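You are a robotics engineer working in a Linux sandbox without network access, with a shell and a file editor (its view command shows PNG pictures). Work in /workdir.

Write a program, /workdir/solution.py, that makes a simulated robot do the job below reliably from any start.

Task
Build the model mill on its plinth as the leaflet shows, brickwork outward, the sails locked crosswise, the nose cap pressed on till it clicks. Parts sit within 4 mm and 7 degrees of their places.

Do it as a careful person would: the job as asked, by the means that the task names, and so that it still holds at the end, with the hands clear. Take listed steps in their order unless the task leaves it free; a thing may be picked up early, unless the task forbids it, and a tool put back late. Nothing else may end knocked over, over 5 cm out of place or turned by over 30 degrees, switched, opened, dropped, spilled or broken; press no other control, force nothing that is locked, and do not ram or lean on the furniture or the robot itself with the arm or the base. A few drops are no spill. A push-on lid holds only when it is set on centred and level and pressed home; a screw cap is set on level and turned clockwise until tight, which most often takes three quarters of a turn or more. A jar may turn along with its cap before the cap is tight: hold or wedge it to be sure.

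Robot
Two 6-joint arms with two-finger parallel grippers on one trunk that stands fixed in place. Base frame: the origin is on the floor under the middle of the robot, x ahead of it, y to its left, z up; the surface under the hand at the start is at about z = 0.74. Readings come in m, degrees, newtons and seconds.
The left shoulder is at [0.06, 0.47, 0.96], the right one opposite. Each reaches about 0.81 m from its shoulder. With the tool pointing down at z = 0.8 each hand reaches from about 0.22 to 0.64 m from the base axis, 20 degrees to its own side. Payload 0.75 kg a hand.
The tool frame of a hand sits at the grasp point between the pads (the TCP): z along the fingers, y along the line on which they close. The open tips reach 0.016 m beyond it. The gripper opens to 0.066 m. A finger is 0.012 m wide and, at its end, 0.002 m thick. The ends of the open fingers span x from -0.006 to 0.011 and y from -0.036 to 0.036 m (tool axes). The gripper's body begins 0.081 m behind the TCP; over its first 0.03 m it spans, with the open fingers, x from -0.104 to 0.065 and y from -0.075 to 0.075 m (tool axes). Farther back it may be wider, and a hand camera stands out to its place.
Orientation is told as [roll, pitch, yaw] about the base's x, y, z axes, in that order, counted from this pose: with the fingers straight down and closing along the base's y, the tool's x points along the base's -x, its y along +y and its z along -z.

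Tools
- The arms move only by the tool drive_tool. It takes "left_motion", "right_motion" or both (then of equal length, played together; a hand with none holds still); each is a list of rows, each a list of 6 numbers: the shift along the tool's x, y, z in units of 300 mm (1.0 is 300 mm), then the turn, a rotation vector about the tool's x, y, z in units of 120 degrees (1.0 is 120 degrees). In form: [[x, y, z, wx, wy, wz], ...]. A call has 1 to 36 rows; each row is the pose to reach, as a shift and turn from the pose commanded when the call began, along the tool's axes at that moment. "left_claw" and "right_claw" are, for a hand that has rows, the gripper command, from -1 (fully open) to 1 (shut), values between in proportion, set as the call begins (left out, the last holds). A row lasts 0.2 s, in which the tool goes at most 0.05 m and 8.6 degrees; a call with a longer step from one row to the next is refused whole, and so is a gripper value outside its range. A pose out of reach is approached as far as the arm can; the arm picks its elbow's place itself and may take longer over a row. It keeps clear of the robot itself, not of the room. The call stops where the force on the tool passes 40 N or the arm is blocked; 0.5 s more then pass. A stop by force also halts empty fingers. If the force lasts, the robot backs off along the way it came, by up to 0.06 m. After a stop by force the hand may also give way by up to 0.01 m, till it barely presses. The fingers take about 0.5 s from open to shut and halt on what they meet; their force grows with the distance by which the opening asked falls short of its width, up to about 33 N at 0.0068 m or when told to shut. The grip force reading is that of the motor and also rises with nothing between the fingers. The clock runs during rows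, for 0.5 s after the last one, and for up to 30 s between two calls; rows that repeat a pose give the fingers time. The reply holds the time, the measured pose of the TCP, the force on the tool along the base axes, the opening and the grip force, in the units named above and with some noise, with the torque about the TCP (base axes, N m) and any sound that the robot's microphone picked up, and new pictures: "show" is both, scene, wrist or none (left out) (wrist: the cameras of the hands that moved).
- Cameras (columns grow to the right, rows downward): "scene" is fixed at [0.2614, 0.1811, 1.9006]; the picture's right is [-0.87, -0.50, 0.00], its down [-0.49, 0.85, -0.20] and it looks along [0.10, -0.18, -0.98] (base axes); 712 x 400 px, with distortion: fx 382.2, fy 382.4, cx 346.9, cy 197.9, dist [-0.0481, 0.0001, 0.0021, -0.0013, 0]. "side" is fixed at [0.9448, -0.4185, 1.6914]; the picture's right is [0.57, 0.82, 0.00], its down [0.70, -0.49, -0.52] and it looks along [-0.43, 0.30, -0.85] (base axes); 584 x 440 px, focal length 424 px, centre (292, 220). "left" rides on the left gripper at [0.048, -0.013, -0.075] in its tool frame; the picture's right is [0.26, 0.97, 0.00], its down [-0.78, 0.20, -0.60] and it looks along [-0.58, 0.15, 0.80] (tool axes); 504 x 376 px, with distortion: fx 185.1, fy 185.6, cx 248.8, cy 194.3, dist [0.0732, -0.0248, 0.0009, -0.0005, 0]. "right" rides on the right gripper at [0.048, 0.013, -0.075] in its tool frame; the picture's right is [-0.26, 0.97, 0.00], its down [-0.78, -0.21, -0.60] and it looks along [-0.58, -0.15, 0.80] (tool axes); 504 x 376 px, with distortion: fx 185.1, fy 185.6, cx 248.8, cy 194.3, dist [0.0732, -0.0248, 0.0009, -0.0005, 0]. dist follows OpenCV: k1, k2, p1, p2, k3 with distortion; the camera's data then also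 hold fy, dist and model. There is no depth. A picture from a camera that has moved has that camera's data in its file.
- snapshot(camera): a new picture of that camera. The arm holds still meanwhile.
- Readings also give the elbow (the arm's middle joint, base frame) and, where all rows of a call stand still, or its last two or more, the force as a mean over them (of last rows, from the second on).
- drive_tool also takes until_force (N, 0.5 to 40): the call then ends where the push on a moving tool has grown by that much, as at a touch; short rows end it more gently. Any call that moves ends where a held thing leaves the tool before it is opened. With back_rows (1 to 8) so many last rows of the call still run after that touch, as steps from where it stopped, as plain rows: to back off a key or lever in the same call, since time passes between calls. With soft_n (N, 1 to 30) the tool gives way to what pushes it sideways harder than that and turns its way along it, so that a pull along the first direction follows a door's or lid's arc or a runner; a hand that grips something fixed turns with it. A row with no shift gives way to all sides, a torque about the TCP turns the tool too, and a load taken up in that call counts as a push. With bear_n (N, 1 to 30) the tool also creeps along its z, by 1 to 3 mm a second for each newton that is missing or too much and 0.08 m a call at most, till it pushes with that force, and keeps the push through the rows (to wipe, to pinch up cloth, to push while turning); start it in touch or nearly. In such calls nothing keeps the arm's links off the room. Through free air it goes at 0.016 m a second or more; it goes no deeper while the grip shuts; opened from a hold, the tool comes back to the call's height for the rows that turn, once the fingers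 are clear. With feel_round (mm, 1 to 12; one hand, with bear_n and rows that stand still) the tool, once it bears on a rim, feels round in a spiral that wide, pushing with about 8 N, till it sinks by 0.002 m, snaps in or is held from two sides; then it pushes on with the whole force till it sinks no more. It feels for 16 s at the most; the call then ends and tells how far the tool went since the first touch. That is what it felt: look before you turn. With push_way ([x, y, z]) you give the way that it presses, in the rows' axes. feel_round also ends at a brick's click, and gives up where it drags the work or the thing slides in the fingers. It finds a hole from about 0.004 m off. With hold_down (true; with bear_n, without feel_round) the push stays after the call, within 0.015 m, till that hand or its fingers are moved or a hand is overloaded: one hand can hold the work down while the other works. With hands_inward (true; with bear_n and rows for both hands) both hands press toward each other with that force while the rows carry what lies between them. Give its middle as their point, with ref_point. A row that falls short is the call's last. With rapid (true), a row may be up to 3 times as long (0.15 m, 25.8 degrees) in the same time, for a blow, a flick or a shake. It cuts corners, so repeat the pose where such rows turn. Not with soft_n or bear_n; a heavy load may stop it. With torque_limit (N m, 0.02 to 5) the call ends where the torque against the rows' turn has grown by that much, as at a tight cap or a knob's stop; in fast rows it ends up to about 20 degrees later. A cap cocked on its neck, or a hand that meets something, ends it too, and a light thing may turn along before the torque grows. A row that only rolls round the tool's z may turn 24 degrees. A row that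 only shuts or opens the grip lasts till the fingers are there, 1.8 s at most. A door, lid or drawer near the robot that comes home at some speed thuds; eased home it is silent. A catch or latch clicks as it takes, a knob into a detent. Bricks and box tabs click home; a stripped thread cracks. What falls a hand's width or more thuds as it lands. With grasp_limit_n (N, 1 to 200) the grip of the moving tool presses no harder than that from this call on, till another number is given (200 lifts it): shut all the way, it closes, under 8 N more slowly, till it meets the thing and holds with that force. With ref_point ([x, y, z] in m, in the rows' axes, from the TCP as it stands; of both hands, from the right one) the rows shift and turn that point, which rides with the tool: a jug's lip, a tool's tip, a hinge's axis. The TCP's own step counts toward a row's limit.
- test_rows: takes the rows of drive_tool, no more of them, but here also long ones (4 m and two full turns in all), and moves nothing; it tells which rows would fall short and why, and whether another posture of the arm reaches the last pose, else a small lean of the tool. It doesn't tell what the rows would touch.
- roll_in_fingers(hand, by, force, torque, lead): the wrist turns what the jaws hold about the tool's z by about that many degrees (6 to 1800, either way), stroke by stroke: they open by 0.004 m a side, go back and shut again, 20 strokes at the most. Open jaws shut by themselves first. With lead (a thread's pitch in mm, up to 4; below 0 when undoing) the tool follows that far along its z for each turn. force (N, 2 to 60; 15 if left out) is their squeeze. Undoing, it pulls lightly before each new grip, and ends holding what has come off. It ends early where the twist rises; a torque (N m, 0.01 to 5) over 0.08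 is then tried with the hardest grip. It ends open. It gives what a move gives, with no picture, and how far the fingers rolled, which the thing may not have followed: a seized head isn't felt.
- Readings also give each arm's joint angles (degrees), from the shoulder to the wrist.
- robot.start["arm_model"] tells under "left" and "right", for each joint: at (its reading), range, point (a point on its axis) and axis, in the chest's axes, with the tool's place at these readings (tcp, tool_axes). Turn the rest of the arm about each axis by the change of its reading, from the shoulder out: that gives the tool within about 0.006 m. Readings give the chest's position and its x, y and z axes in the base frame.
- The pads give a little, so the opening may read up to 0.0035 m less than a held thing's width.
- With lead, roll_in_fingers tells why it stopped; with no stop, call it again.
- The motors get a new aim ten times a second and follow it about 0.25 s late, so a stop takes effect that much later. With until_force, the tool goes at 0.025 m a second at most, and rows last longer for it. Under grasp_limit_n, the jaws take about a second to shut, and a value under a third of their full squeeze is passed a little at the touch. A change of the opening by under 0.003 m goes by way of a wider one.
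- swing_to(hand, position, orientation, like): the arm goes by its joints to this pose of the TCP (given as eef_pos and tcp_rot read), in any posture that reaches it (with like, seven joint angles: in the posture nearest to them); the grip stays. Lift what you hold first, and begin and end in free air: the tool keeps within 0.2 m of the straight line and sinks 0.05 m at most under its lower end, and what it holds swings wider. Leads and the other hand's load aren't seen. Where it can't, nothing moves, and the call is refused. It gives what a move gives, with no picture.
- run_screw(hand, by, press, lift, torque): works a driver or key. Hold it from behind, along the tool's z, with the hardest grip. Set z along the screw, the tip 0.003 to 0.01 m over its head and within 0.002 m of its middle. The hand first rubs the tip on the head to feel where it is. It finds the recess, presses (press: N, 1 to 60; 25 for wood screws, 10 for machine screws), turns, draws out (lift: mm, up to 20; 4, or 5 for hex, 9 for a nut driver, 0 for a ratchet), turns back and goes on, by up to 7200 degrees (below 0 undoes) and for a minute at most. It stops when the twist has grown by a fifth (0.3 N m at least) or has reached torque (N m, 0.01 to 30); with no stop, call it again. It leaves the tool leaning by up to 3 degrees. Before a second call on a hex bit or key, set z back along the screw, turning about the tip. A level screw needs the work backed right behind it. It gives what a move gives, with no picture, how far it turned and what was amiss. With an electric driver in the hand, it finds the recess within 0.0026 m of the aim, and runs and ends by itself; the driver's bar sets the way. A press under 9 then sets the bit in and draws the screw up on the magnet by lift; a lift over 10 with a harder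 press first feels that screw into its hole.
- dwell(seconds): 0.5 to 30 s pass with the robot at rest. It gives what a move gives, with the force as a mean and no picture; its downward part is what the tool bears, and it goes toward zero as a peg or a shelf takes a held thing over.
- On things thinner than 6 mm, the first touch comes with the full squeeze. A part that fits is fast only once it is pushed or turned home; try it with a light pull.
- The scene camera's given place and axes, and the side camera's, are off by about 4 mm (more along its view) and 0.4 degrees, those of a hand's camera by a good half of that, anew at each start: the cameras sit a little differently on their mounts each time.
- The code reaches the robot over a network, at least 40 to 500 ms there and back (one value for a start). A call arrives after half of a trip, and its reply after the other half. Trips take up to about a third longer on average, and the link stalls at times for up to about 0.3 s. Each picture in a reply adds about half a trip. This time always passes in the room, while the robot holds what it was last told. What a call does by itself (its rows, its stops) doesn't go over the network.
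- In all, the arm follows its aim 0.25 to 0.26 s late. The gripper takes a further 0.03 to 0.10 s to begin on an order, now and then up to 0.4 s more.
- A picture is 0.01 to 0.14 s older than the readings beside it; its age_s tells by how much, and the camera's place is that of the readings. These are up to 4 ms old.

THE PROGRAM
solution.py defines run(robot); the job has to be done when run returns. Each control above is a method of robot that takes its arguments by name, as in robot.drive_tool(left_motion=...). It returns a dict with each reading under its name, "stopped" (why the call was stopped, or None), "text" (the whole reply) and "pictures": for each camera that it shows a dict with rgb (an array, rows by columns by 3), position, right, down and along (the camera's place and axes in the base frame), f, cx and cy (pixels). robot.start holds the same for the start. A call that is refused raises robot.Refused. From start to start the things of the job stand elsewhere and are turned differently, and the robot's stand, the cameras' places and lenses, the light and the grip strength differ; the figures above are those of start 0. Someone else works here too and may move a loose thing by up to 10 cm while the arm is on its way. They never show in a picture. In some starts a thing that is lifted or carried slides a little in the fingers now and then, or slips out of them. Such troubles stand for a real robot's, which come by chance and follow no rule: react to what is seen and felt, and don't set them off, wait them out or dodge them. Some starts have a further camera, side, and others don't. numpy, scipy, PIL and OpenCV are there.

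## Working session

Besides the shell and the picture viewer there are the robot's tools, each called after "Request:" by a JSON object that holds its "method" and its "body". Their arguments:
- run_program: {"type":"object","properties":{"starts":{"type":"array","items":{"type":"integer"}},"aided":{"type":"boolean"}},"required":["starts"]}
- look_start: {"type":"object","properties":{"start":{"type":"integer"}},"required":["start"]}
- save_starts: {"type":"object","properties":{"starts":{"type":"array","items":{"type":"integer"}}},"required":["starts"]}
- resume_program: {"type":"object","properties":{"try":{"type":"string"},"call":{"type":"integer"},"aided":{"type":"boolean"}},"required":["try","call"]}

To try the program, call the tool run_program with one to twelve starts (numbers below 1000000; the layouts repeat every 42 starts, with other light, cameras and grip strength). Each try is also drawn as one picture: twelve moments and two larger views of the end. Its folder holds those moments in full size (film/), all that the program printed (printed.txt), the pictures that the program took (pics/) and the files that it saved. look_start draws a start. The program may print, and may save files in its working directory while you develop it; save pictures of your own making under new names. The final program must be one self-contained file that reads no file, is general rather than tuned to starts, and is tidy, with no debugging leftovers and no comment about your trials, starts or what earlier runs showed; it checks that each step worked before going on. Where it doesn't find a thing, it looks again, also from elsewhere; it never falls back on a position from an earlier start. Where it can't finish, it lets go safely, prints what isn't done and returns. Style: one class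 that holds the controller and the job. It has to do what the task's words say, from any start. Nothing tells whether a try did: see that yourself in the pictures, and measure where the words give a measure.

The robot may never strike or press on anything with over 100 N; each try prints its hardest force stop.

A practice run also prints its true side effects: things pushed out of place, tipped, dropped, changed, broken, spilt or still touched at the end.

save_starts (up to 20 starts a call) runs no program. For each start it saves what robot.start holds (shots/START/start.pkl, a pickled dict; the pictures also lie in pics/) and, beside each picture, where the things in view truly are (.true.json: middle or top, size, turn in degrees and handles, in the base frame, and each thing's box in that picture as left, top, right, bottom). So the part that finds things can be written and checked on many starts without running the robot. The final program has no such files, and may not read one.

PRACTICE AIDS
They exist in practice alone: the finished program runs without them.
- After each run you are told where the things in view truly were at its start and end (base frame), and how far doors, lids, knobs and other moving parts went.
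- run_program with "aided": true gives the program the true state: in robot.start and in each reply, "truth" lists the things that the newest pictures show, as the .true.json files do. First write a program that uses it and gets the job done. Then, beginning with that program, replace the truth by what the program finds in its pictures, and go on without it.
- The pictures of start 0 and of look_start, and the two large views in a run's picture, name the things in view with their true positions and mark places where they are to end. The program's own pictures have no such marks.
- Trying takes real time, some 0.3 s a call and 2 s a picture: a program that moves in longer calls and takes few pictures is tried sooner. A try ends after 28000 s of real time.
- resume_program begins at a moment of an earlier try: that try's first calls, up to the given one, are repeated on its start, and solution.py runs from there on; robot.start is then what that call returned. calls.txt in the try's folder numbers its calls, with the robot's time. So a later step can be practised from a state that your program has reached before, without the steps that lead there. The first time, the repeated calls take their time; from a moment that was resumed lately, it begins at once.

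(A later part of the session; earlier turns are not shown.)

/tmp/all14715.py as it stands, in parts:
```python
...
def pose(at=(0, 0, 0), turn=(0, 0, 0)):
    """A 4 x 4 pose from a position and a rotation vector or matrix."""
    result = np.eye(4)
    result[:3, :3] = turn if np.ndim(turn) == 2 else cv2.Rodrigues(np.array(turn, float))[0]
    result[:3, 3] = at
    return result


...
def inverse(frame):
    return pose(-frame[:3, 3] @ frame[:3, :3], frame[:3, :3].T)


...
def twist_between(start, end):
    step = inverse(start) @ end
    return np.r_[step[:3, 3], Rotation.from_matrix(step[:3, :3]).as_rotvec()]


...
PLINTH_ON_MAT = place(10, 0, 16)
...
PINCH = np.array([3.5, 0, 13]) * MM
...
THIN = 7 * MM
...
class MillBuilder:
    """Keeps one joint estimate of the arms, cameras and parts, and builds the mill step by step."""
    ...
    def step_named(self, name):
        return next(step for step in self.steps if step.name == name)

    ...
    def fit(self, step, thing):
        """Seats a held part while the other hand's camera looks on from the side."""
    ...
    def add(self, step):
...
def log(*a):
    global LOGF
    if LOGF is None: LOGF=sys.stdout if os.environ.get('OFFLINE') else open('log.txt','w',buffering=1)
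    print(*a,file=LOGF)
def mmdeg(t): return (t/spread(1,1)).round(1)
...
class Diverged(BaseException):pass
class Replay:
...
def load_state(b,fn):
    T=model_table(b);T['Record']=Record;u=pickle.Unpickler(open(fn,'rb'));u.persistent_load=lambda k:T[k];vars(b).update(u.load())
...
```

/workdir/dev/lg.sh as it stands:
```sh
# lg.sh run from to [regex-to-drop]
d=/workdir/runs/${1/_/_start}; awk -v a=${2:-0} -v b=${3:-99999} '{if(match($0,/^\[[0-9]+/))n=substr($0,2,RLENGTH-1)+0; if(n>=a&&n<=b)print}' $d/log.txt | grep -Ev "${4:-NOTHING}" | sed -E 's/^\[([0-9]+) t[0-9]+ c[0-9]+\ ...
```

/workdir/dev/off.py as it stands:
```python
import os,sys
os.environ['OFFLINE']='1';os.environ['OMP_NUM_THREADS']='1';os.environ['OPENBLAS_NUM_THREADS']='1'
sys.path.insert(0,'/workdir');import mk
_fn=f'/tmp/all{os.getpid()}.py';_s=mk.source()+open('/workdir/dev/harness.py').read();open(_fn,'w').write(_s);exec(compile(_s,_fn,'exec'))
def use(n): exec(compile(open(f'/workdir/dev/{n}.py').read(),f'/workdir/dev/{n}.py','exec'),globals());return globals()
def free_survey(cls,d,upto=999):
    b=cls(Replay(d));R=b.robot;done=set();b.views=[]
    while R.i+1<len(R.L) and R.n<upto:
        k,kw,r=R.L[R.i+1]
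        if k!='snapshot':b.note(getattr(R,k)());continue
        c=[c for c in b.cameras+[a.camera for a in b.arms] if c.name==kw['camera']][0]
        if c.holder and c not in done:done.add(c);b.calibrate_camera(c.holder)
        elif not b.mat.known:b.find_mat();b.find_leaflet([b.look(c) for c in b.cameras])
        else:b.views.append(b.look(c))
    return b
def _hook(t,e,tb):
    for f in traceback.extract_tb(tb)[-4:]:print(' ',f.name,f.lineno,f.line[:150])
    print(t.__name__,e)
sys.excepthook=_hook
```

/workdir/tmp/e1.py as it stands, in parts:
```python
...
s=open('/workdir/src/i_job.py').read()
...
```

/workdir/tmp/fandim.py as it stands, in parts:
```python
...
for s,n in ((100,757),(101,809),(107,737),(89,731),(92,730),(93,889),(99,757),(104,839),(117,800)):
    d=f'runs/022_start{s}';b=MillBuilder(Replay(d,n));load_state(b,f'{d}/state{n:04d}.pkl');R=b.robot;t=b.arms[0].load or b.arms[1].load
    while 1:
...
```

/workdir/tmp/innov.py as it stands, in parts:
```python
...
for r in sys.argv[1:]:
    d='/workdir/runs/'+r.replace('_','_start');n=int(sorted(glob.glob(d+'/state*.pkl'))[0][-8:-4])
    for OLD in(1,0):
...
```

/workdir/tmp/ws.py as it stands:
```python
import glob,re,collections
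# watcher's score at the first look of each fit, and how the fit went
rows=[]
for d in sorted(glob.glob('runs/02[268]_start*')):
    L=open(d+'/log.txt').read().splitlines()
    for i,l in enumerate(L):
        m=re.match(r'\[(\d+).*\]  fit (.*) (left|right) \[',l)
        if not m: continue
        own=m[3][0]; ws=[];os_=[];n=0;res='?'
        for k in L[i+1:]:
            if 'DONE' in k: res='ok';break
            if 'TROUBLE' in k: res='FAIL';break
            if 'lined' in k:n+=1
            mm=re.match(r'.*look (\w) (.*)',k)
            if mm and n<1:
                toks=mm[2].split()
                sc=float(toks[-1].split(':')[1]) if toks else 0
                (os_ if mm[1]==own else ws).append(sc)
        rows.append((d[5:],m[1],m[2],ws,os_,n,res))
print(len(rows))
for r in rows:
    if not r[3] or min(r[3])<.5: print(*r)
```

View /workdir/tmp/a.png

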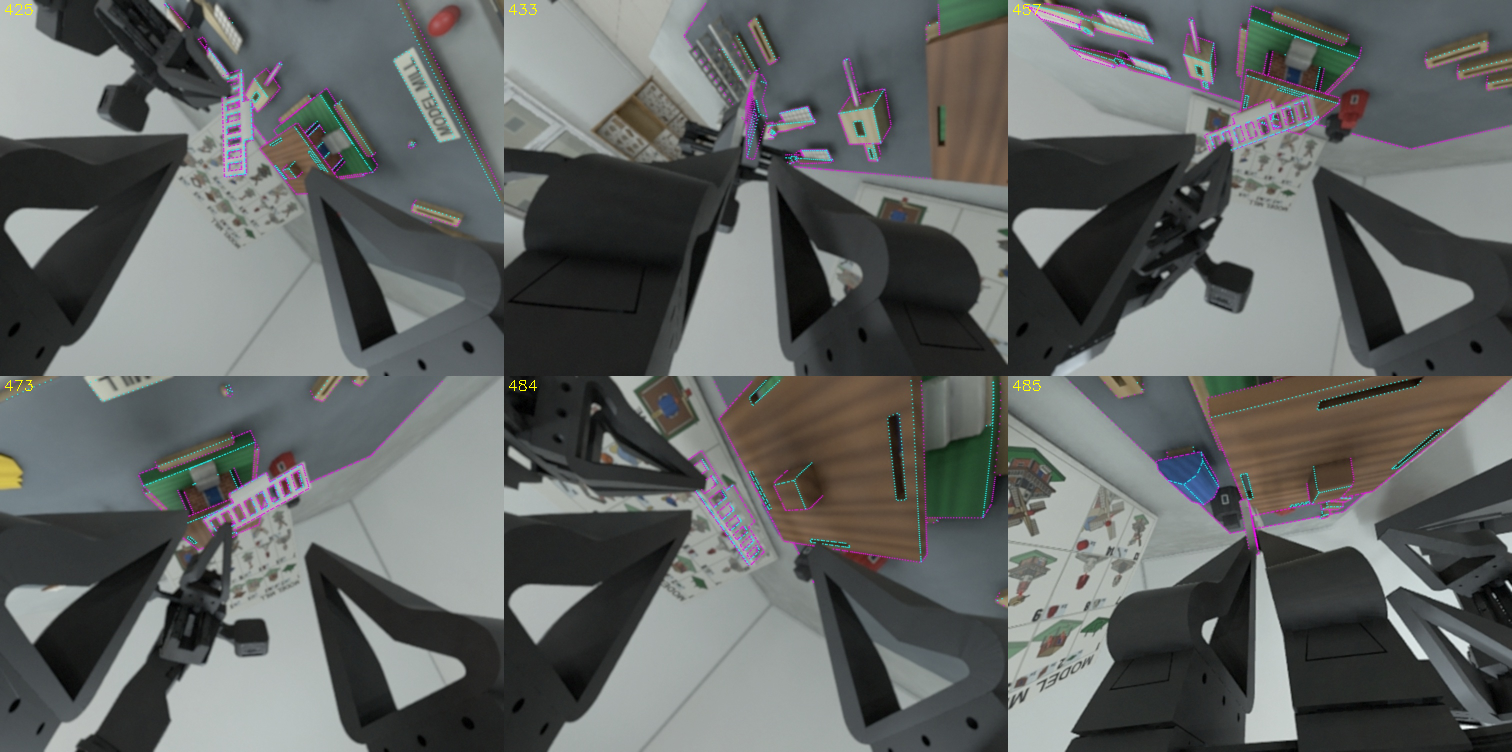

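```bash
cd /workdir; cat > tmp/sq.py <<'EOF'
import sys,glob,re;sys.path.insert(0,'dev')
from off import *
G=use('devcls');Dev=G['Dev']
class Stop(BaseException):pass
class T(Dev):
    def say(s,*a):pass
    def report(s,w,k):
        if w=='lined':raise Stop
def sq(t):
    f=t.value; n=f[:3,1]*np.sign(f[1,1]); y=(f[:3,3]-PINCH)@n
    return np.array([y*1e3,np.degrees(n[2]),-np.degrees(n[0])])
for d in sys.argv[1:]:
    d='runs/028_start'+d
    for l in open(d+'/log.txt'):
        m=re.match(r'\[(\d+).*\]  fit (.*(wall|railing|fantail)) (left|right) \[',l)
        if not m: continue
        n=int(m[1]);b=T(Replay(d,n));load_state(b,f'{d}/state{n:04d}.pkl')
        t=b.arms[0].load or b.arms[1].load
        if t.holder.width>THIN:continue
        a=sq(t);v0=t.value
        try:MillBuilder.fit(b,b.step_named(m[2]),t)
        except Stop:print(d[-3:],n,m[2][:12].ljust(12),a.round(1),sq(t).round(1),mmdeg(twist_between(inverse(v0)@pose(PINCH),inverse(t.value)@pose(PINCH)))[[0,2,4]],flush=True)
        except (Diverged,Trouble) as e:print(d,n,'div',e)
EOF
(python3 tmp/sq.py 152 156 166 148 > tmp/o1 &  python3 tmp/sq.py 154 155 157 167 > tmp/o2; wait); cat tmp/o1 tmp/o2
```

```text
152 169 back window  [-0.3  0.   0.8] [0.1 0.1 0.5] [ 0.5 -2.  -3.1]
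152 236 right window [0.2 0.1 0.2] [0.  0.2 0.4] [-0.1  0.5  0.3]
152 294 door wall    [-0.1  0.3  0.3] [0.1 0.1 0.1] [ 0.  -0.1 -0.2]
152 337 left window  [0.  0.1 0.4] [0.  0.6 0.7] [-0.2  0.2 -0.6]
152 641 back railing [ 1.6  1.3 -2.8] [ 2.3  1.  -2.6] [-4.6 -2.8 -8.3]
152 748 back railing [ 0.1  0.3 -8.2] [ 0.8  0.3 -8.8] [-3.2 -0.6  2.4]
156 144 back window  [-0.6  1.8  1.6] [-0.2 -0.1 -0.2] [-0.4  1.1  1.2]
156 187 right window [0.2 0.1 0.5] [0.1 0.2 0.8] [-0.4  0.8  0.6]
156 229 door wall    [-0.1  0.2  0.2] [0.  0.2 0.2] [ 0.3 -0.4  0.1]
156 276 left window  [-0.   0.3  0.4] [-0.   0.4  0.8] [-0.1  0.3  0.5]
runs/028_start156 479 div stopped in row 4 (right hand): the force on the tool passed its limit at 40 N (the readings are from after the stop); the commanded pose is now the measured one
156 536 back railing [-0.8 -0.2  1.5] [-0.7 -0.5  0.8] [-0.9  0.6 -1. ]
156 591 left railing [ 0.5 -0.4 -0.4] [ 0.5  0.1 -0.2] [-0.1 -0.8  0.3]
156 621 right railin [-0.3 -0.5 -0.5] [-0.1 -0.  -0.2] [ 0.4  0.4 -0.5]
156 665 front railin [-0.9  6.3  1.5] [-0.8  6.4  1.5] [ 0.3  0.2 -0.6]
166 149 back window  [-0.1  0.1 -0.3] [-0.2  0.  -0.1] [ 0.8  0.3 -3.1]
166 189 right window [-0.1 -0.   0.1] [-0.   0.1  0.5] [ 5.7 -6.6 30. ]
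166 356 right window [-0.2  0.1 -0.2] [-0.3  0.2  0.1] [-0.7  0.1 -1.6]
166 441 door wall    [ 0.8 -3.4 -3.2] [-0.1 -1.6 -1.8] [ 2.2 -0.  -8.7]
166 503 left window  [-0.  -0.4 -0.5] [-0.2  0.4 -0.2] [ 1.6  2.  -0.2]
166 693 back railing [ 0.1 -0.1 -0. ] [ 0.  -0.2 -0.3] [-0.   0.2  0.3]
166 756 left railing [ 0.3 -0.2 -0.3] [ 0.1 -0.3 -0.2] [ 0.2 -0.1  0.8]
166 789 right railin [-0.2 -0.4 -0.4] [-0.  -0.  -0.2] [ 0.1  0.1 -0.4]
166 832 front railin [-0.3 -0.3 -0.5] [-0.2 -0.4 -0.9] [ 0.6  1.  -1.5]
148 150 back window  [-0.2  0.  -0.3] [-0.2  0.1 -0.3] [ 0.3  0.3 -2.1]
148 211 right window [-0.2  0.2 -0.4] [-0.3  0.2 -0.3] [-0.9 -0.3 -1.8]
148 256 door wall    [-0.   0.   0.2] [ 0.2 -0.4 -0.2] [ 0.1 -0.3 -0.1]
148 256 door wall    [-0.   0.   0.2] [ 0.2 -0.4 -0.2] [ 0.1 -0.3 -0.1]
148 302 left window  [ 0.1 -0.4 -0.2] [0.  0.3 0.5] [ 0.   0.1 -0.4]
148 449 back railing [ 0.3 -1.5 -2. ] [ 0.3 -1.3 -1.8] [ 0.6  0.4 -0.2]
148 525 left railing [ 0.1 -0.   0.4] [ 0.3 -0.4  0.1] [-0.9  0.2 -0.7]
148 556 right railin [-0.8  6.2  3.2] [-0.6  5.5  2.8] [-0.   0.5  0.1]
148 626 front railin [-0.4  0.3 -1. ] [-0.2  0.1 -0.4] [-1.1  0.2 -3.7]
148 864 fantail      [ 0.  -0.5  0.2] [-0.1 -0.6  0.5] [-0.1  0.1 -0.1]
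154 163 back window  [-0.   0.1 -0.1] [-0.2  0.1  0.1] [ 0.3 -0.5 -1.4]
154 208 right window [0.1 0.  0.2] [-0.1  0.1  0.4] [-0.   0.7  0.6]
154 278 right window [-0.1 -0.8  0.8] [ 0.  -0.6  0. ] [ 0.4  0.2 -3.8]
154 322 door wall    [ 0.1 -0.4 -0. ] [ 0.1 -0.3 -0. ] [-0.3  0.6 -0. ]
154 376 left window  [-0.1  0.   0.2] [0.  0.4 0.4] [-0.1  0.3 -0.8]
154 557 back railing [ 0.5 -1.3 -2.3] [ 0.3 -1.2 -1.9] [0.4 0.8 0. ]
154 618 left railing [ 0.1 -0.6  0.5] [ 0.3 -0.4  0. ] [-0.3 -0.6 -0.2]
154 656 right railin [-0.7  5.   2.8] [-0.6  4.7  3. ] [-0.2 -0.1  0. ]
154 738 front railin [-0.8  5.   2.8] [-0.7  5.3  2.9] [ 0.2  0.2 -0.6]
155 153 back window  [-0.   0.1 -0.3] [-0.   0.1 -0.4] [-0.2 -0.1  0.4]
155 194 right window [-0.  -0.1  0.3] [-0.   0.1  0.4] [-0.1 -0.1 -0.1]
155 239 door wall    [-0.2 -0.9 -0.3] [-0.1 -0.3 -0. ] [ 0.9 -0.7  1.8]
155 323 left window  [ 0.  -0.5 -0.2] [-0.   0.3  0.3] [ 0.   0.2 -0.2]
155 444 back railing [-0.  -0.   0.1] [-0.2  0.1  0.1] [-0.6 -0.8 -0.9]
155 507 left railing [ 0.5 -0.8  0.1] [ 0.4 -0.3 -0.1] [ 0.3 -0.5  0.8]
155 537 right railin [-0.2 -0.5 -0.5] [-0.2 -0.1 -0.1] [ 0.3  0.1 -0.4]
155 573 front railin [-0.8  6.9  1.5] [-0.7  7.2  1.5] [-1.1  0.7 -2.6]
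155 776 fantail      [-0.2 -0.1 -0.4] [-0.1  0.1 -0.1] [-0.2  1.2 -1.7]
157 82 back window  [ 0.6 -3.7 -2. ] [ 0.2 -0.7 -0.5] [ 0.2  0.4 -0.9]
157 121 right window [-0.1  0.   0.1] [ 0.1 -0.5 -0.1] [ 0.2 -0.3 -0.1]
157 164 door wall    [ 0.2 -1.5  0.1] [ 0.3 -2.   0.3] [ 0.1 -0.4 -0.2]
157 199 left window  [ 0.  -0.1 -0.1] [-0.   0.3  0.2] [-0.1  0.5 -0.7]
157 309 back railing [-0.4  0.3  0.7] [-0.5  0.1  0.8] [-0.1 -0.6  0.2]
157 344 left railing [-0.6  1.8  1.6] [-0.4  1.6  1.5] [-0.4  0.7  0.9]
157 376 right railin [-0.3 -0.2 -0.2] [-0.2 -0.1 -0. ] [0.1 0.4 0.1]
157 407 front railin [-0.7  1.3 -0.2] [-0.3  0.5  0.1] [-1.9  1.3 -3.7]
157 606 fantail      [-0.  -0.1 -0.4] [-0.   0.2 -0.1] [-0.5 -0.  -1.4]
167 107 back window  [-0.1 -0.3  0.3] [-0.   0.1  0.2] [ 0.1 -0.1  0.2]
167 154 right window [-0.2 -0.4  0.2] [-0.1 -0.  -0. ] [-0.  -0.4 -0.1]
167 210 door wall    [ 0.2 -1.9  0. ] [ 0.4 -2.9  0. ] [-0.  -0.5 -0.4]
167 257 left window  [-0.  -0.6 -0.2] [-0.1  0.2 -0. ] [ 0.   0.4 -0.1]
167 401 back railing [ 0.1 -0.2 -0.1] [ 0.  -0.2  0.1] [-0.1  0.5  0.1]
167 457 left railing [ 0.3 -0.6  0.3] [ 0.3 -0.4 -0.1] [-0.7 -0.  -0.8]
167 490 right railin [-0.4  0.3  0.3] [-0.4  0.   0.6] [ 0.  -0.7  0.4]
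167 531 front railin [-0.8  4.9  2.8] [-0.8  5.1  2.9] [ 0.2  0.4 -0.7]
```

```bash
cd /workdir; bash dev/lg.sh 028_166 172 375 'look' ; grep -E "TROUBLE|DONE" runs/028_start166/log.txt | cut -c1-150
```

```text
176 left [.1 -.4 .6 -.5 -.3 .2] base [-.1 -.1 0 0 0 -.2]
176 DONE back window wall [.1 -.4 .6 -.5 -.3 .2]
176 STEP right window wall
176 take left back window wall cost 7 w 6 slant 0 at [-21 0 41] dir [.9 0 -.5]
187 drawn 0 [ .78  1.11 13.45]
189 took gap 5.1 5.1 [0 .1 .4 0 .1 -.1]
189 fit right window wall left [-62.4 68.1 42.5 67.2 56.8 82.5]
203 lined [.6 -1 53.8 -.3 -.5 -.1]
205 saw [1.6 -2.1 57.1 -.9 -.3 .3] v0 [1.7 -2.7 57.4] base [-.1 -.2 0 .1 0 .1]
212 lined [.1 -.6 53.5 -.4 -.2 .1]
214 saw [-1.7 -3.3 55.9 -.8 -.2 0] v0.8 [-1.9 -4 56.5] base [-.2 -.4 0 .1 -.1 .1]
224 lined [-1.2 -2.5 53.7 -.3 -.2 -.2]
226 saw [3.5 1 55 -.6 -.7 0] v1 [3.6 .5 55] base [-.2 -.5 .1 .1 0 .2]
236 lined [2.2 1 53.8 -.1 -.3 -.3]
238 saw [2.1 1.7 53.8 0 -.1 -.2] v0 [2.2 1.2 54] base [-.1 -.4 .1 .1 0 .1]
248 lined [1.8 .9 53.7 -.1 -.2 -.2]
250 saw [1.5 .8 54.4 0 -.6 -.2] v0.8 [1.2 .5 54] base [-.1 -.4 .1 .1 0 .1]
256 lined [1 .2 53.4 -.3 0 0]
258 saw [-6.2 -7.9 54 -1 .1 -.8] v1 [-6.3 -8.3 54.4] base [-.2 -.3 .2 .2 0 .1]
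268 lined [-2.7 -3.4 53.4 -.2 -.2 -.6]
270 saw [3.7 1.8 53.9 -.6 -.2 .1] v0 [3.8 1.4 53.6] base [-.2 -.3 0 .1 0 .2]
280 lined [2.7 2.3 53.5 -.3 -.3 .4]
282 saw [1.7 1.1 54.2 -.3 -.5 .3] v0.8 [1.6 .6 54.1] base [-.1 -.2 0 .2 0 .1]
282 TROUBLE the right window wall does not go in add/fit/fit/pass_gate
283 STEP right window wall
283 change pass [-99.1 15.6 165.6] up [-.8 .6 -.3]
289 take right back window wall cost 7 w 6 slant 0 at [0 0 20] dir [-.5 0 .9]
312 took gap 4.9 4.9 [1.9 .2 -.1 .1 0 .3]
312 change pass [-108.6 -57.8 166.1] up [.9 -.2 -.3]
320 take left back window wall cost 7 w 6 slant 0 at [21 0 41] dir [-.9 0 -.5]
333 took gap 4.6 4.6 [.8 .2 .2 .4 -.6 .4]
333 change pass [-109.1 -32.5 142.7] up [.2 -.3 .9]
340 take right back window wall cost 7 w 6 slant 0 at [0 0 20] dir [.9 0 -.5]
356 took gap 4.9 4.9 [.7 .2 .5 -.1 2.1 .2]
356 fit right window wall right [55.1 55.5 72.3 -88.4 41.9 118.2]
371 lined [.8 .1 51.1 .2 -.1 -.1]
373 saw [1.8 1 49.3 1.3 -1.6 0] v0 [3.9 2 50.4] base [.2 .3 .6 -.8 1 -.1]
[176 t393 c160] DONE back window wall [0.1 -0.4 0.6 -0.5 -0.3 0.2]
[282 t559 c172] TROUBLE the right window wall does not go in add/fit/fit/pass_gate
[395 t772 c181] DONE right window wall [-0.0 0.3 0.5 -0.2 0.6 -0.5]
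[480 t954 c199] DONE door wall [0.2 0.1 0.5 -0.0 -0.3 -0.2]
[535 t1052 c208] DONE left window wall [0.3 -0.3 0.6 -0.6 -0.1 0.5]
[598 t1162 c215] DONE doorstep [0.1 0.1 0.4 1.6 -1.8 1.2]
[620 t1204 c217] TROUBLE the deck left the left hand add/fit/fit/travel/take_route/follow/send/check_move
[661 t1264 c222] DONE deck [0.5 0.8 0.5 -0.1 0.1 0.5]
[713 t1352 c228] DONE back railing [-0.6 -0.3 1.6 -0.0 0.0 0.6]
[776 t1456 c234] DONE left railing [-1.1 0.3 0.9 0.1 -0.8 0.3]
[812 t1519 c237] DONE right railing [0.5 0.1 0.7 0.2 0.1 -0.3]
[853 t1598 c242] DONE front railing [-0.6 0.2 1.5 -0.1 0.1 -0.4]
[897 t1672 c247] DONE wide storey [0.5 -1.1 0.8 0.1 0.2 -0.7]
[941 t1749 c252] DONE medium storey [0.1 -0.7 1.2 0.1 0.2 -1.1]
[985 t1828 c258] DONE narrow storey [-0.4 0.7 0.2 -0.2 0.3 -0.0]
[1021 t1883 c264] DONE head [-0.1 0.8 1.3 -0.3 0.2 0.0]
[1055 t1953 c273] DONE fantail [0.4 -1.9 0.2 0.5 0.2 -0.8]
[1108 t2056 c283] DONE roof [-0.9 0.1 1.3 -0.2 0.0 -0.6]
[1176 t2175 c296] DONE ring [0.7 -1.2 1.5 -2.4 -4.4 -0.2]
[1228 t2262 c305] DONE dark sail [0.9 -1.5 0.7 3.9 -1.6 -0.6]
[1278 t2341 c312] DONE light sail [-4.2 -0.3 4.0 2.8 0.4 1.8]
[1343 t2455 c322] DONE nose cap [-0.4 2.4 0.1 -0.2 0.6 2.9]
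```

```bash
cd /workdir; cat > tmp/pm.py <<'EOF'
import sys,glob,re;sys.path.insert(0,'dev')
from off import *
for d in sys.argv[1:]:
    d='runs/'+d.replace('_','_start');b=MillBuilder(Replay(d,0));last=np.zeros(6)
    for f in sorted(glob.glob(d+'/state*.pkl')):
        load_state(b,f);t=mmdeg(twist_between(b.mat.value@PLINTH_ON_MAT,b.plinth.value))
        if np.abs(t-last).max()>1:print(f[5:],t);last=t
EOF
python3 tmp/pm.py 028_166 028_148 028_154 028_155 028_156 028_157 028_167 028_204 028_331 028_140 028_289
```

```text
028_start166/state0356.pkl [ 4.   0.6  2.3  2.6 -1.6  1.2]
028_start166/state0395.pkl [ 3.   0.4  3.5  2.8 -2.1  1.1]
028_start166/state0480.pkl [ 3.9  3.5  5.8  2.1 -3.   2.7]
028_start166/state0503.pkl [ 5.1  2.9  5.4  2.3 -3.1  2.4]
028_start166/state0535.pkl [ 6.2  0.6  7.3  1.8 -3.4  1.6]
028_start166/state0577.pkl [ 7.5  0.6  7.6  2.  -3.1  1.6]
028_start166/state0598.pkl [ 8.6  0.4  4.5 -0.  -3.4  0.7]
028_start166/state1278.pkl [ 8.4  0.6  5.9 -0.  -2.4  0.1]
028_start148/state0492.pkl [ 0.6 -2.1  1.5 -2.1  1.3 -0.5]
028_start148/state0525.pkl [ 0.3 -0.5  0.7 -0.5 -0.3 -0.7]
028_start148/state0825.pkl [ 0.6  0.1 -0.4 -0.8 -0.6 -0.3]
028_start148/state0882.pkl [ 0.2 -0.3  0.4  0.3 -0.1 -0.3]
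028_start154/state0645.pkl [ 1.3  0.  -1.6  1.6 -0.6 -0.4]
028_start154/state0726.pkl [-0.5 -0.3 -0.1 -0.6  0.   0. ]
028_start155/state0526.pkl [-0.2 -1.3 -0.7 -0.5 -0.1 -0.1]
028_start155/state0560.pkl [-0.3 -0.  -0.6  0.  -0.4  0. ]
028_start155/state0845.pkl [-0.4  0.2  0.5  0.3  0.4 -0. ]
028_start156/state0816.pkl [ 0.1 -0.5  0.1 -1.1 -1.   0.6]
028_start156/state0856.pkl [-0.1  0.5 -0.1  0.5 -0.3 -0.1]
028_start156/state1012.pkl [ 0.4 -0.1 -1.2 -0.2 -0.   0.1]
028_start156/state1133.pkl [0.3 0.3 0.3 0.2 0.1 0. ]
028_start156/state1169.pkl [ 0.1  0.3 -0.8  0.9  1.3  0.4]
028_start156/state1189.pkl [ 0.6  0.2  0.2  0.3 -0.2  0.1]
028_start157/state0394.pkl [ 0.2 -0.8 -1.4  0.5 -0.7  0.5]
028_start157/state0429.pkl [ 0.1 -0.3 -0.3  0.1  0.1  0.3]
028_start157/state0733.pkl [ 0.1  0.5 -1.1  2.3 -0.1  0.5]
028_start157/state0751.pkl [ 0.1  0.4  0.4  0.7 -0.3  0.5]
028_start157/state0781.pkl [-0.2 -0.6 -0.3 -0.4 -0.8  0.5]
028_start157/state0839.pkl [ 0.2  0.3 -0.4  0.2  1.1 -0.4]
028_start157/state0916.pkl [ 0.3 -0.1  0.4  0.6 -0.5  0.6]
028_start167/state0839.pkl [ 0.1 -0.4  1.3  1.   0.3 -0.1]
028_start167/state0853.pkl [-0.1 -0.4  0.   0.  -0.  -0.1]
028_start204/state1056.pkl [-0.6 -0.3 -1.6  0.6  0.6 -0.4]
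028_start331/state0976.pkl [ 0.4 -1.2  0.8 -1.4 -0.2  0.1]
028_start331/state0994.pkl [ 0.2 -0.9  0.1 -0.2 -0.2  0.2]
028_start331/state1029.pkl [ 0.3  0.2 -1.5  0.7 -0.4  0.2]
028_start331/state1119.pkl [ 0.2  0.  -0.3  0.  -0.  -0. ]
028_start140/state1057.pkl [-1.1  0.2  0.2  0.1 -0.1  0.8]
028_start140/state1074.pkl [ 2.8 -0.2  0.5  0.7 -3.  -0.5]
028_start140/state1087.pkl [1.2 0.3 1.  2.2 0.5 0.4]
028_start140/state1133.pkl [ 1.4 -0.   2.7  2.6  1.1  0.2]
028_start289/state0557.pkl [-0.3  0.3  0.6  1.1 -0.2  0.3]
028_start289/state0657.pkl [-0.3  0.1  0.1 -0.3 -0.1 -0.2]
```

```bash
cd /workdir; bash dev/lg.sh 028_166 278 366 'zzz'; cat > tmp/pm2.py <<'EOF'
import sys,glob,re;sys.path.insert(0,'dev')
from off import *
G=use('devcls');Dev=G['Dev']
class T(Dev):
    def say(s,*a):pass
    def study(s,v,*f,**k):
        v=MillBuilder.study(s,v,*f,**k);print(s.robot.n,v.camera.name,round(v.scores.get(s.plinth,-1),2),mmdeg(twist_between(s.mat.value@PLINTH_ON_MAT,s.plinth.value)));return v
    def fit(s,*a): raise Diverged('fit')
d='runs/028_start166';n=283
b=T(Replay(d,n));load_state(b,f'{d}/state{n:04d}.pkl')
try:MillBuilder.add(b,b.steps[1])
except Diverged as e:print(e)
EOF
python3 tmp/pm2.py
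```

```text
280 lined [2.7 2.3 53.5 -.3 -.3 .4]
282 look r plin:.83 backwall:.74
282 saw [1.7 1.1 54.2 -.3 -.5 .3] v0.8 [1.6 .6 54.1] base [-.1 -.2 0 .2 0 .1]
282 TROUBLE the right window wall does not go in add/fit/fit/pass_gate
283 STEP right window wall
283 change pass [-99.1 15.6 165.6] up [-.8 .6 -.3]
286 look l mat:.29 lighsail:.43 backwall:.82
289 look r plin:.44 mat:.46 righwall:.47 backwall:.92
289 take right back window wall cost 7 w 6 slant 0 at [0 0 20] dir [-.5 0 .9]
293 look r backwall:.72
298 look r backwall:.79
303 look r backwall:.78
312 look r backwall:.68
312 took gap 4.9 4.9 [1.9 .2 -.1 .1 0 .3]
312 change pass [-108.6 -57.8 166.1] up [.9 -.2 -.3]
316 look r mat:.18 head:.16 backwall:.74
320 look l plin:.44 righwall:.38 backwall:.79
320 take left back window wall cost 7 w 6 slant 0 at [21 0 41] dir [-.9 0 -.5]
324 look l mat:.29 head:.39 lighsail:.40 darksail:.36 backwall:.67
326 look l mat:.27 head:.34 lighsail:.39 darksail:.44 backwall:.72
328 look l mat:.27 head:.33 lighsail:.40 darksail:.45 fronrail:.49 backwall:.76
333 look l mat:.27 head:.33 lighsail:.40 darksail:.42 backwall:.64
333 took gap 4.6 4.6 [.8 .2 .2 .4 -.6 .4]
333 change pass [-109.1 -32.5 142.7] up [.2 -.3 .9]
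337 look l plin:.37 mat:.25 head:.45 lighsail:.36 fronrail:.43 backwall:.80
340 look r mat:.23 head:.28 backwall:.77
340 take right back window wall cost 7 w 6 slant 0 at [0 0 20] dir [.9 0 -.5]
345 look r door:.42 backwall:.82
349 look r door:.44 backwall:.79
351 look r door:.44 backwall:.82
356 look r door:.49 backwall:.83
356 took gap 4.9 4.9 [.7 .2 .5 -.1 2.1 .2]
356 fit right window wall right [55.1 55.5 72.3 -88.4 41.9 118.2]
363 look l mat:.33 head:.35 plin:.72 backwall:.77
364 look r head:.46 mat:.34 widestor:.24 roof:.25 medistor:.22 plin:.78 backwall:.78
366 look r head:.22 mat:.35 widestor:.25 roof:.26 medistor:.21 plin:.77 backwall:.77
286 left 0.67 [ 0.2  0.   0.5  1.  -0.9  1.3]
289 right 0.44 [ 0.5 -0.   0.5  1.1 -0.7  0.8]
293 right -1 [ 1.   0.1  0.3  1.1 -0.3  0.5]
298 right -1 [ 1.1  0.1  0.3  1.2 -0.2  0.5]
303 right -1 [ 1.2  0.2  0.3  1.2 -0.1  0.5]
312 right -1 [ 1.2  0.3  0.3  1.2 -0.1  0.5]
316 right 0.7 [ 2.2 -0.1  0.8  2.1 -1.   1. ]
320 left 0.44 [ 2.6  0.1  0.8  2.1 -0.9  1. ]
324 left 0.71 [ 3.1  0.3  1.1  2.2 -1.3  1.2]
326 left 0.75 [ 3.2  0.3  1.2  2.3 -1.4  1.3]
328 left 0.75 [ 3.3  0.3  1.3  2.4 -1.6  1.3]
333 left 0.78 [ 3.3  0.3  1.4  2.4 -1.6  1.3]
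337 left 0.37 [ 3.4  0.4  1.4  2.4 -1.5  1.4]
340 right 0.69 [ 3.7  0.6  1.9  2.5 -1.5  1.2]
345 right -1 [ 3.9  0.6  2.3  2.6 -1.6  1.2]
349 right -1 [ 3.9  0.6  2.3  2.6 -1.6  1.2]
351 right -1 [ 4.   0.6  2.3  2.6 -1.6  1.2]
356 right -1 [ 4.   0.6  2.3  2.6 -1.6  1.2]
fit
```

```bash
cd /workdir; ls runs/028_start140 | grep -v state; bash dev/lg.sh 028_289 80 175 'look'; echo ...; bash dev/lg.sh 028_289 780 1300 'look|lined|saw'
```

```text
calls.pkl
calls.txt
film
film.png
log.txt
ov
pics
printed.txt
solution.py
91 drawn 0 [-.19  .24 10.62]
92 drawn .7 [ 2.43 -.33 19.45]
94 took gap 38.3 38 [-.8 .2 .3 2 3 -.2]
94 change lay [-108.5 111.9 6.4] up [-.2 .9 .3]
97 STEP back window wall
102 inspect roof .54 [0 0 0 0 0 0] at [128.3 19.8 19.6] up [0 0 1] az -174
102 search roof
113 found .85 [136.1 -9.1 19] up [0 -.5 .9] az -0
118 inspect roof .84 [.3 .2 -.2 .1 -.1 -.1] at [136.3 -9.1 19] up [0 -.5 .9] az -0
118 STEP back window wall
122 inspect roof .80 [.8 .7 -.5 .3 -.6 -.8] at [137 -8.7 18.1] up [0 -.5 .9] az -1
122 STEP back window wall
127 inspect roof .88 [.4 .6 -.1 .2 -.2 -.4] at [137 -8.1 18] up [0 -.5 .9] az -1
127 STEP back window wall
127 take left back window wall cost 12.5 w 6 slant 0 at [21 0 41] dir [-.3 0 -1]
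139 drawn 0 [-.34 -.45 13.3 ]
141 took gap 4.7 4.7 [-.6 .2 .4 -.6 1.7 -.5]
141 change pass [-112.2 -46.3 82.3] up [-.3 .2 .9]
148 take right back window wall cost 12.5 w 6 slant 0 at [-21 0 41] dir [.9 0 -.5]
161 took gap 4.8 4.8 [.6 .2 .6 -1.5 2.3 -1]
161 fit back window wall right [27.2 70.1 35.9 60.8 62.2 -92.5]
174 lined [.8 .8 49.3 .2 0 -.1]
...
790 took gap 22.4 22.4 [-.5 -.1 .9 .3 0 0]
790 fit narrow storey left [-57.8 48.6 53.7 61.3 56.6 -84.4]
791 TROUBLE the narrow storey left the left hand add/fit/fit/travel/take_route/follow/send/check_move
791 STEP narrow storey
791 search narrow storey
799 found .81 [151.4 165.1 20.6] up [-.7 -.7 -.1] az 83
804 inspect narrow storey .88 [0 .2 -.1 .1 0 0] at [151.2 165.1 20.9] up [-.7 -.7 -.1] az 83
804 take left narrow storey cost 3.6 w 24 slant 0 at [0 0 44] dir [0 .9 -.5]
815 took gap 22.7 22.7 [-.2 -.1 -.3 .1 .2 -.3]
815 fit narrow storey left [-31.1 48.6 53.3 -62.8 57.1 85.3]
839 left [-.4 0 .2 -.4 0 -.2] base [-.7 .5 .3 .4 .1 .4]
839 DONE narrow storey [0 .1 .8 .1 0 .5]
839 STEP head
843 inspect head .83 [0 .2 -.1 .4 -.2 -.1] at [33.5 -144.8 15.9] up [0 0 1] az -1
843 take right head cost 2.5 w 40 slant -9 at [2.7 .5 15.5] dir [.9 .2 -.5]
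856 took gap 39.7 39.7 [.2 .4 1.7 3.7 -.2 -1.1]
856 fit head right [56 43.7 61 -63.6 49.4 83.3]
880 left [.2 -.1 -.3 .8 .5 -.1] base [0 -.3 .1 -.4 -.5 .2]
880 DONE head [.5 .6 1 .4 .3 .8]
880 STEP fantail
880 search fantail
888 found .90 [-33.5 117.6 2.4] up [0 1 0] az 91
892 inspect fantail .67 [-1.2 -.9 -.3 -.8 .8 5.7] at [-33.4 117.8 2.3] up [0 1 0] az 91
892 take left fantail cost 42.1 w 40 slant 0 at [.9 4.2 19.9] dir [-.2 -.9 -.3]
910 took gap 0 0 
910 TROUBLE the fingers missed the fantail add/fetch/pick_up/take/take/close_on
912 STEP fantail
916 inspect fantail .77 [-9.8 -.2 -1.6 -2.1 5.7 5.7] at [-34.7 109.1 3.1] up [.1 1 0] az 97
916 take left fantail cost 80.6 w 40 slant 9 at [.6 1.2 19] dir [-.4 -.9 -.3]
931 took gap 0 0 
931 TROUBLE the fingers missed the fantail add/fetch/pick_up/take/take/close_on
933 STEP fantail
938 inspect fantail .77 [-5 1 13.5 4.7 -8.2 -4.1] at [-20.6 103.8 2.7] up [0 1 -.1] az 88
938 TROUBLE no grasp was found for the fantail add/fetch/pick_up
938 STEP fantail
943 inspect fantail .61 [-1 -.9 -.2 -2.6 -.1 4.6] at [-20.9 103.1 2.5] up [.1 1 0] az 88
943 take left fantail cost 137.7 w 4 slant 36 at [12.7 2 20] dir [-.8 -.6 0]
961 took gap .1 .1 
961 TROUBLE the fingers missed the fantail add/fetch/pick_up/take/take/close_on
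963 STEP fantail
968 inspect fantail .62 [3.8 .1 1.8 .1 1 -4.9] at [-21.3 104.4 1.7] up [0 1 0] az 89
968 TROUBLE no grasp was found for the fantail add/fetch/pick_up
968 STEP fantail
973 inspect fantail .64 [-1.1 1.7 .2 2.1 -.3 6.6] at [-21.2 103.2 2.8] up [.1 1 0] az 89
973 take left fantail cost 128.9 w 4 slant 36 at [12.7 2 20] dir [-.8 -.6 0]
989 took gap 0 0 
989 TROUBLE the fingers missed the fantail add/fetch/pick_up/take/take/close_on
991 STEP fantail
996 inspect fantail .70 [.8 0 .8 3 -.4 -5.8] at [-21.3 103.8 2.1] up [0 1 0] az 90
996 TROUBLE no grasp was found for the fantail add/fetch/pick_up
996 STEP fantail
1000 inspect fantail .62 [-.4 -.1 0 -1.1 .1 .7] at [-21.4 103.5 2.1] up [0 1 0] az 90
1000 TROUBLE no grasp was found for the fantail add/fetch/pick_up
1000 STEP fantail
1004 inspect fantail .74 [.8 .7 .5 1.2 -.5 -1.2] at [-21.1 104.3 2.4] up [0 1 0] az 89
1004 TROUBLE no grasp was found for the fantail add/fetch/pick_up
1004 STEP fantail
1010 inspect fantail .70 [.5 .4 -.8 -1.1 0 -.4] at [-21.5 104.6 2.8] up [0 1 0] az 90
1010 take left fantail cost 123.4 w 40 slant 9 at [.4 1.3 18.7] dir [-.3 -1 -.1]
1027 took gap 13.7 13.7 
1027 TROUBLE the fingers missed the fantail add/fetch/pick_up/take/take/close_on
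1030 END 14 head 289
```

```bash
cd /workdir; cat >> tmp/ws.py <<'EOF'
print()
import numpy as np
for nm in ('back railing','left railing','right railing','front railing','doorstep','medium storey','fantail'):
    print(nm,' '.join(f'{np.mean(r[3]):.2f}'[1:]+f'/{r[5]}' for r in sorted([r for r in rows if r[2]==nm and r[3]],key=lambda r:np.mean(r[3]))))
# hand-overs
for d in sorted(glob.glob('runs/02[268]_start*')):
    L=open(d+'/log.txt').read().splitlines();o=[]
    for i,l in enumerate(L):
        if 'change pass' in l:
            s=[];res='';nm=''
            for k in L[i+1:]:
                if ' took ' in k:res='X' if 'TROUBLE' in L[L.index(k)+1] else '';break
                if 'TROUBLE' in k:res='T';break
                if ' look ' in k: nm=k.split()[-1].split(':')[0][-4:];s.append(k.split()[-1].split(':')[-1][1:])
            o.append(nm+':'+','.join(s)+res)
    print(d[5:8],d[14:],' '.join(o))
EOF
python3 tmp/ws.py | tail -44
```

```text
back railing .29/0 .30/8 .52/1 .54/1 .55/1 .57/1 .58/1 .58/1 .58/1 .60/1 .63/1 .64/1 .65/6 .67/1 .67/3 .68/1 .68/1 .68/1 .69/1 .69/1 .70/1 .70/1 .71/1 .72/1 .72/2 .72/1 .73/1 .73/4 .73/1 .73/1 .73/1 .74/1 .74/1 .76/1 .77/1 .78/1 .78/1
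left railing .43/2 .47/1 .48/1 .52/1 .54/1 .54/1 .58/1 .60/1 .62/1 .62/3 .63/1 .64/1 .65/4 .65/1 .66/1 .67/1 .67/1 .70/1 .70/1 .70/1 .70/1 .71/1 .71/1 .72/1 .73/1 .74/1 .74/1 .75/3 .76/1 .77/1 .77/1 .78/1 .79/1 .81/2
right railing .50/1 .54/3 .58/1 .61/1 .64/1 .66/2 .67/1 .68/1 .69/7 .69/1 .69/1 .69/1 .71/1 .72/5 .73/1 .74/1 .74/1 .74/1 .74/2 .75/1 .75/10 .75/2 .76/1 .76/1 .77/1 .77/1 .77/1 .77/1 .78/1 .78/1 .79/1 .80/1 .80/6 .80/1 .81/1
front railing .52/2 .57/1 .58/7 .60/1 .60/1 .66/8 .67/1 .68/1 .68/1 .68/1 .70/1 .71/1 .71/1 .71/1 .71/1 .72/1 .72/1 .72/1 .73/2 .74/1 .75/1 .76/1 .76/1 .76/1 .76/1 .77/1 .77/2 .77/1 .77/1 .77/1 .77/1 .77/1 .78/1 .78/1 .79/1
doorstep .24/1 .27/1 .27/2 .28/1 .29/1 .29/1 .30/1 .30/1 .31/1 .31/1 .34/1 .35/1 .38/1 .38/1 .39/1 .40/1 .40/1 .43/1 .43/1 .48/1 .49/0 .51/1 .54/1 .54/1 .55/1 .56/1 .57/1 .57/1 .59/1 .61/1 .64/1 .64/1 .66/1 .68/1 .68/1 .71/1
medium storey .58/1 .60/1 .61/1 .62/1 .62/1 .66/1 .66/1 .67/1 .67/1 .68/1 .68/1 .71/1 .71/1 .71/1 .72/2 .73/1 .74/1 .75/1 .76/1 .77/2 .77/1 .77/1 .78/1 .78/1 .78/1 .79/1 .79/1 .79/1 .80/1 .80/1 .80/2 .81/1 .81/1 .83/1
fantail .54/2 .68/3 .71/1 .72/1 .72/1 .73/1 .73/1 .73/1 .73/1 .76/7 .76/1 .77/1 .79/1 .79/1 .79/1 .79/2 .79/2 .79/1 .79/1 .80/1 .80/1 .82/1 .82/1 .83/1 .83/1 .83/2 .83/1 .84/1 .84/1 .86/1 .87/2 .88/1
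022 100 
022 101 
022 104 wall:83,62,66,63,61,61 wall:86,65,73,71,68,69 wall:74,74,75,74,73,67 deck:86,76,80,78,76,79 deck:75,84,87,89,89,90 rail:65,66,73,70,66,76 rail:51,66,61,64,60,63
022 107 
022 110 wall:83,65,67,70,67,67 rail:70,82,78,74,76,80 rail:53,75,73,74,69,67
022 113 wall:84,74,71,76,77,79 wall:80,73,79,81,80,78 wall:77,82,70,77,79,74
022 117 rail:52,75,75,76,72,83 rail:85,68,73,67,62,64 head:82,82,82,75,82,79 head:76,73,76,68,72,75 head:73,84,93,89,90,91
022 88 rail:62,74,71,72,68,70 rail:68,77,72,69,63,64 head:86,75,79,75,73,78
022 89 
022 92 wall:58,82,81,83,81,86 wall:80,77,90,82,84,77
022 93 
022 99 roof:74,92,96,96,94,91
026 126 wall:85,68,66,67,65,66 rail:66,70,52,55,59,63 rail:64,63,71,72,72,65 rail:71,66,69,62,60,65
026 128 wall:73,61,69,65,67,65 rail:68,67,71,71,69,75 rail:63,81,61,56,54,60 sail:78,71,69,66,63,65
026 136 wall:82,70,73,68,67,65 wall:82,68,67,66,62,67 rail:46,58,48,51,56,49 rail:46,48,60,58,55,68 rail:70,45X rail:54,51,47,37,33,74 rail:42,49,46,54,36,48 rail:67,59,61,55,57,54
026 138 wall:81,69,70,74,72,74 wall:87,72,75,75,77,70 rail:70,82,81,81,76,76 rail:57,70,63,74,72,73 fant:77,71,71,69,49,80
026 144 
026 151 wall:54,81,58,66,68,64 wall:63,74,57X wall:51,80,48,53,49,94 rail:60,66,72,72,70,69
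026 153 wall:66,77,80,81X rail:69,78,82,75,71,83 rail:80,77,77,73,70,65 head:85,89,89,87,87,86
026 160 rail:64,67,52,53,50,71
026 162 rail:56,73,73,74,70,73
026 163 wall:85,84,73,74,73,74 rail:69,65,58,61,60,58 rail:61,70,65,63,60,63 fant:88,79,85,89,89,79 fant:83,80,88,83,81,68
026 164 rail:58,76,73,70,70,70
026 165 rail:63,55,56,56,60,58
028 140 rail:59,76,79,72,64,81 rail:85,67,71,69,61,64 head:84,78,79,72,78,75
028 148 wall:83,78,77,79,73,72 wall:81,85,76,77,78,73 rail:77,82,76,74,75,78 rail:68,70,71,72,70,69 fant:90,85,81,82,76,78
028 152 wall:85,71,77,77,74,76 wall:76,85,78,80,79,71 rail:81,67,51,51,57,63 rail:55,61,65,64,66,49 rail:78,57,39X rail:68,59,41X rail:77,67,63,60,56,63 rail:66,62,68,67,62,64 rail:55,72,71,66,59,66 rail:69,57,26X rail:59,50,50X rail:58,55,55,55X rail:78,23,34X rail:57,56,58,51,42,62 rail:72,29,54X rail:61,27,61,54,57,52 rail:48,35,77,53,62X
028 154 wall:78,72,69,73,69,72 wall:77,75,82,79,71,69 wall:70,79,81,77,78,61 rail:78,74,67,63,61,79 rail:61,70,66,72,63,68
028 155 wall:84,79,78,76,78,79 rail:88,64,73,68,63,61
028 156 wall:73,76,76,73,74,58 rail:69,55,48,31X rail:55,41,40X rail:75,48,20X rail:78,63,34X rail:81,49,47,41,30,37 rail:42,73,90,62,65,55 rail:65,58,57,53,57,54 roof:75,91,85,83,83,85
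028 157 
028 166 wall:81,74,73,73,72,70 wall:82,92,72,79,78,68 wall:74,79,67,72,76,64 wall:80,77,82,79,82,83 rail:75,75,69,74,72,44 rail:55,66,70,67,67,68
028 167 rail:51,77,75,72,68,67 rail:72,65,51,54,55,70 head:74,80,82,80,83,77
028 204 rail:61,77,74,75,76,72
028 289 wall:86,75,79,81,78,55 wall:79,86X wall:76,78,86,85,83,82 wall:83,82,70,75,77,73 rail:65,60,58,57,55,57 rail:63,69,69,67,64,68
028 331 wall:82,70,69,68,64,70 wall:75,73,84,77,77,72 wall:66,72,77,80,79,72 rail:64,68,70,67,62,66 rail:66,65,72,69,66,72 rail:60,72,74,76,70,68
```

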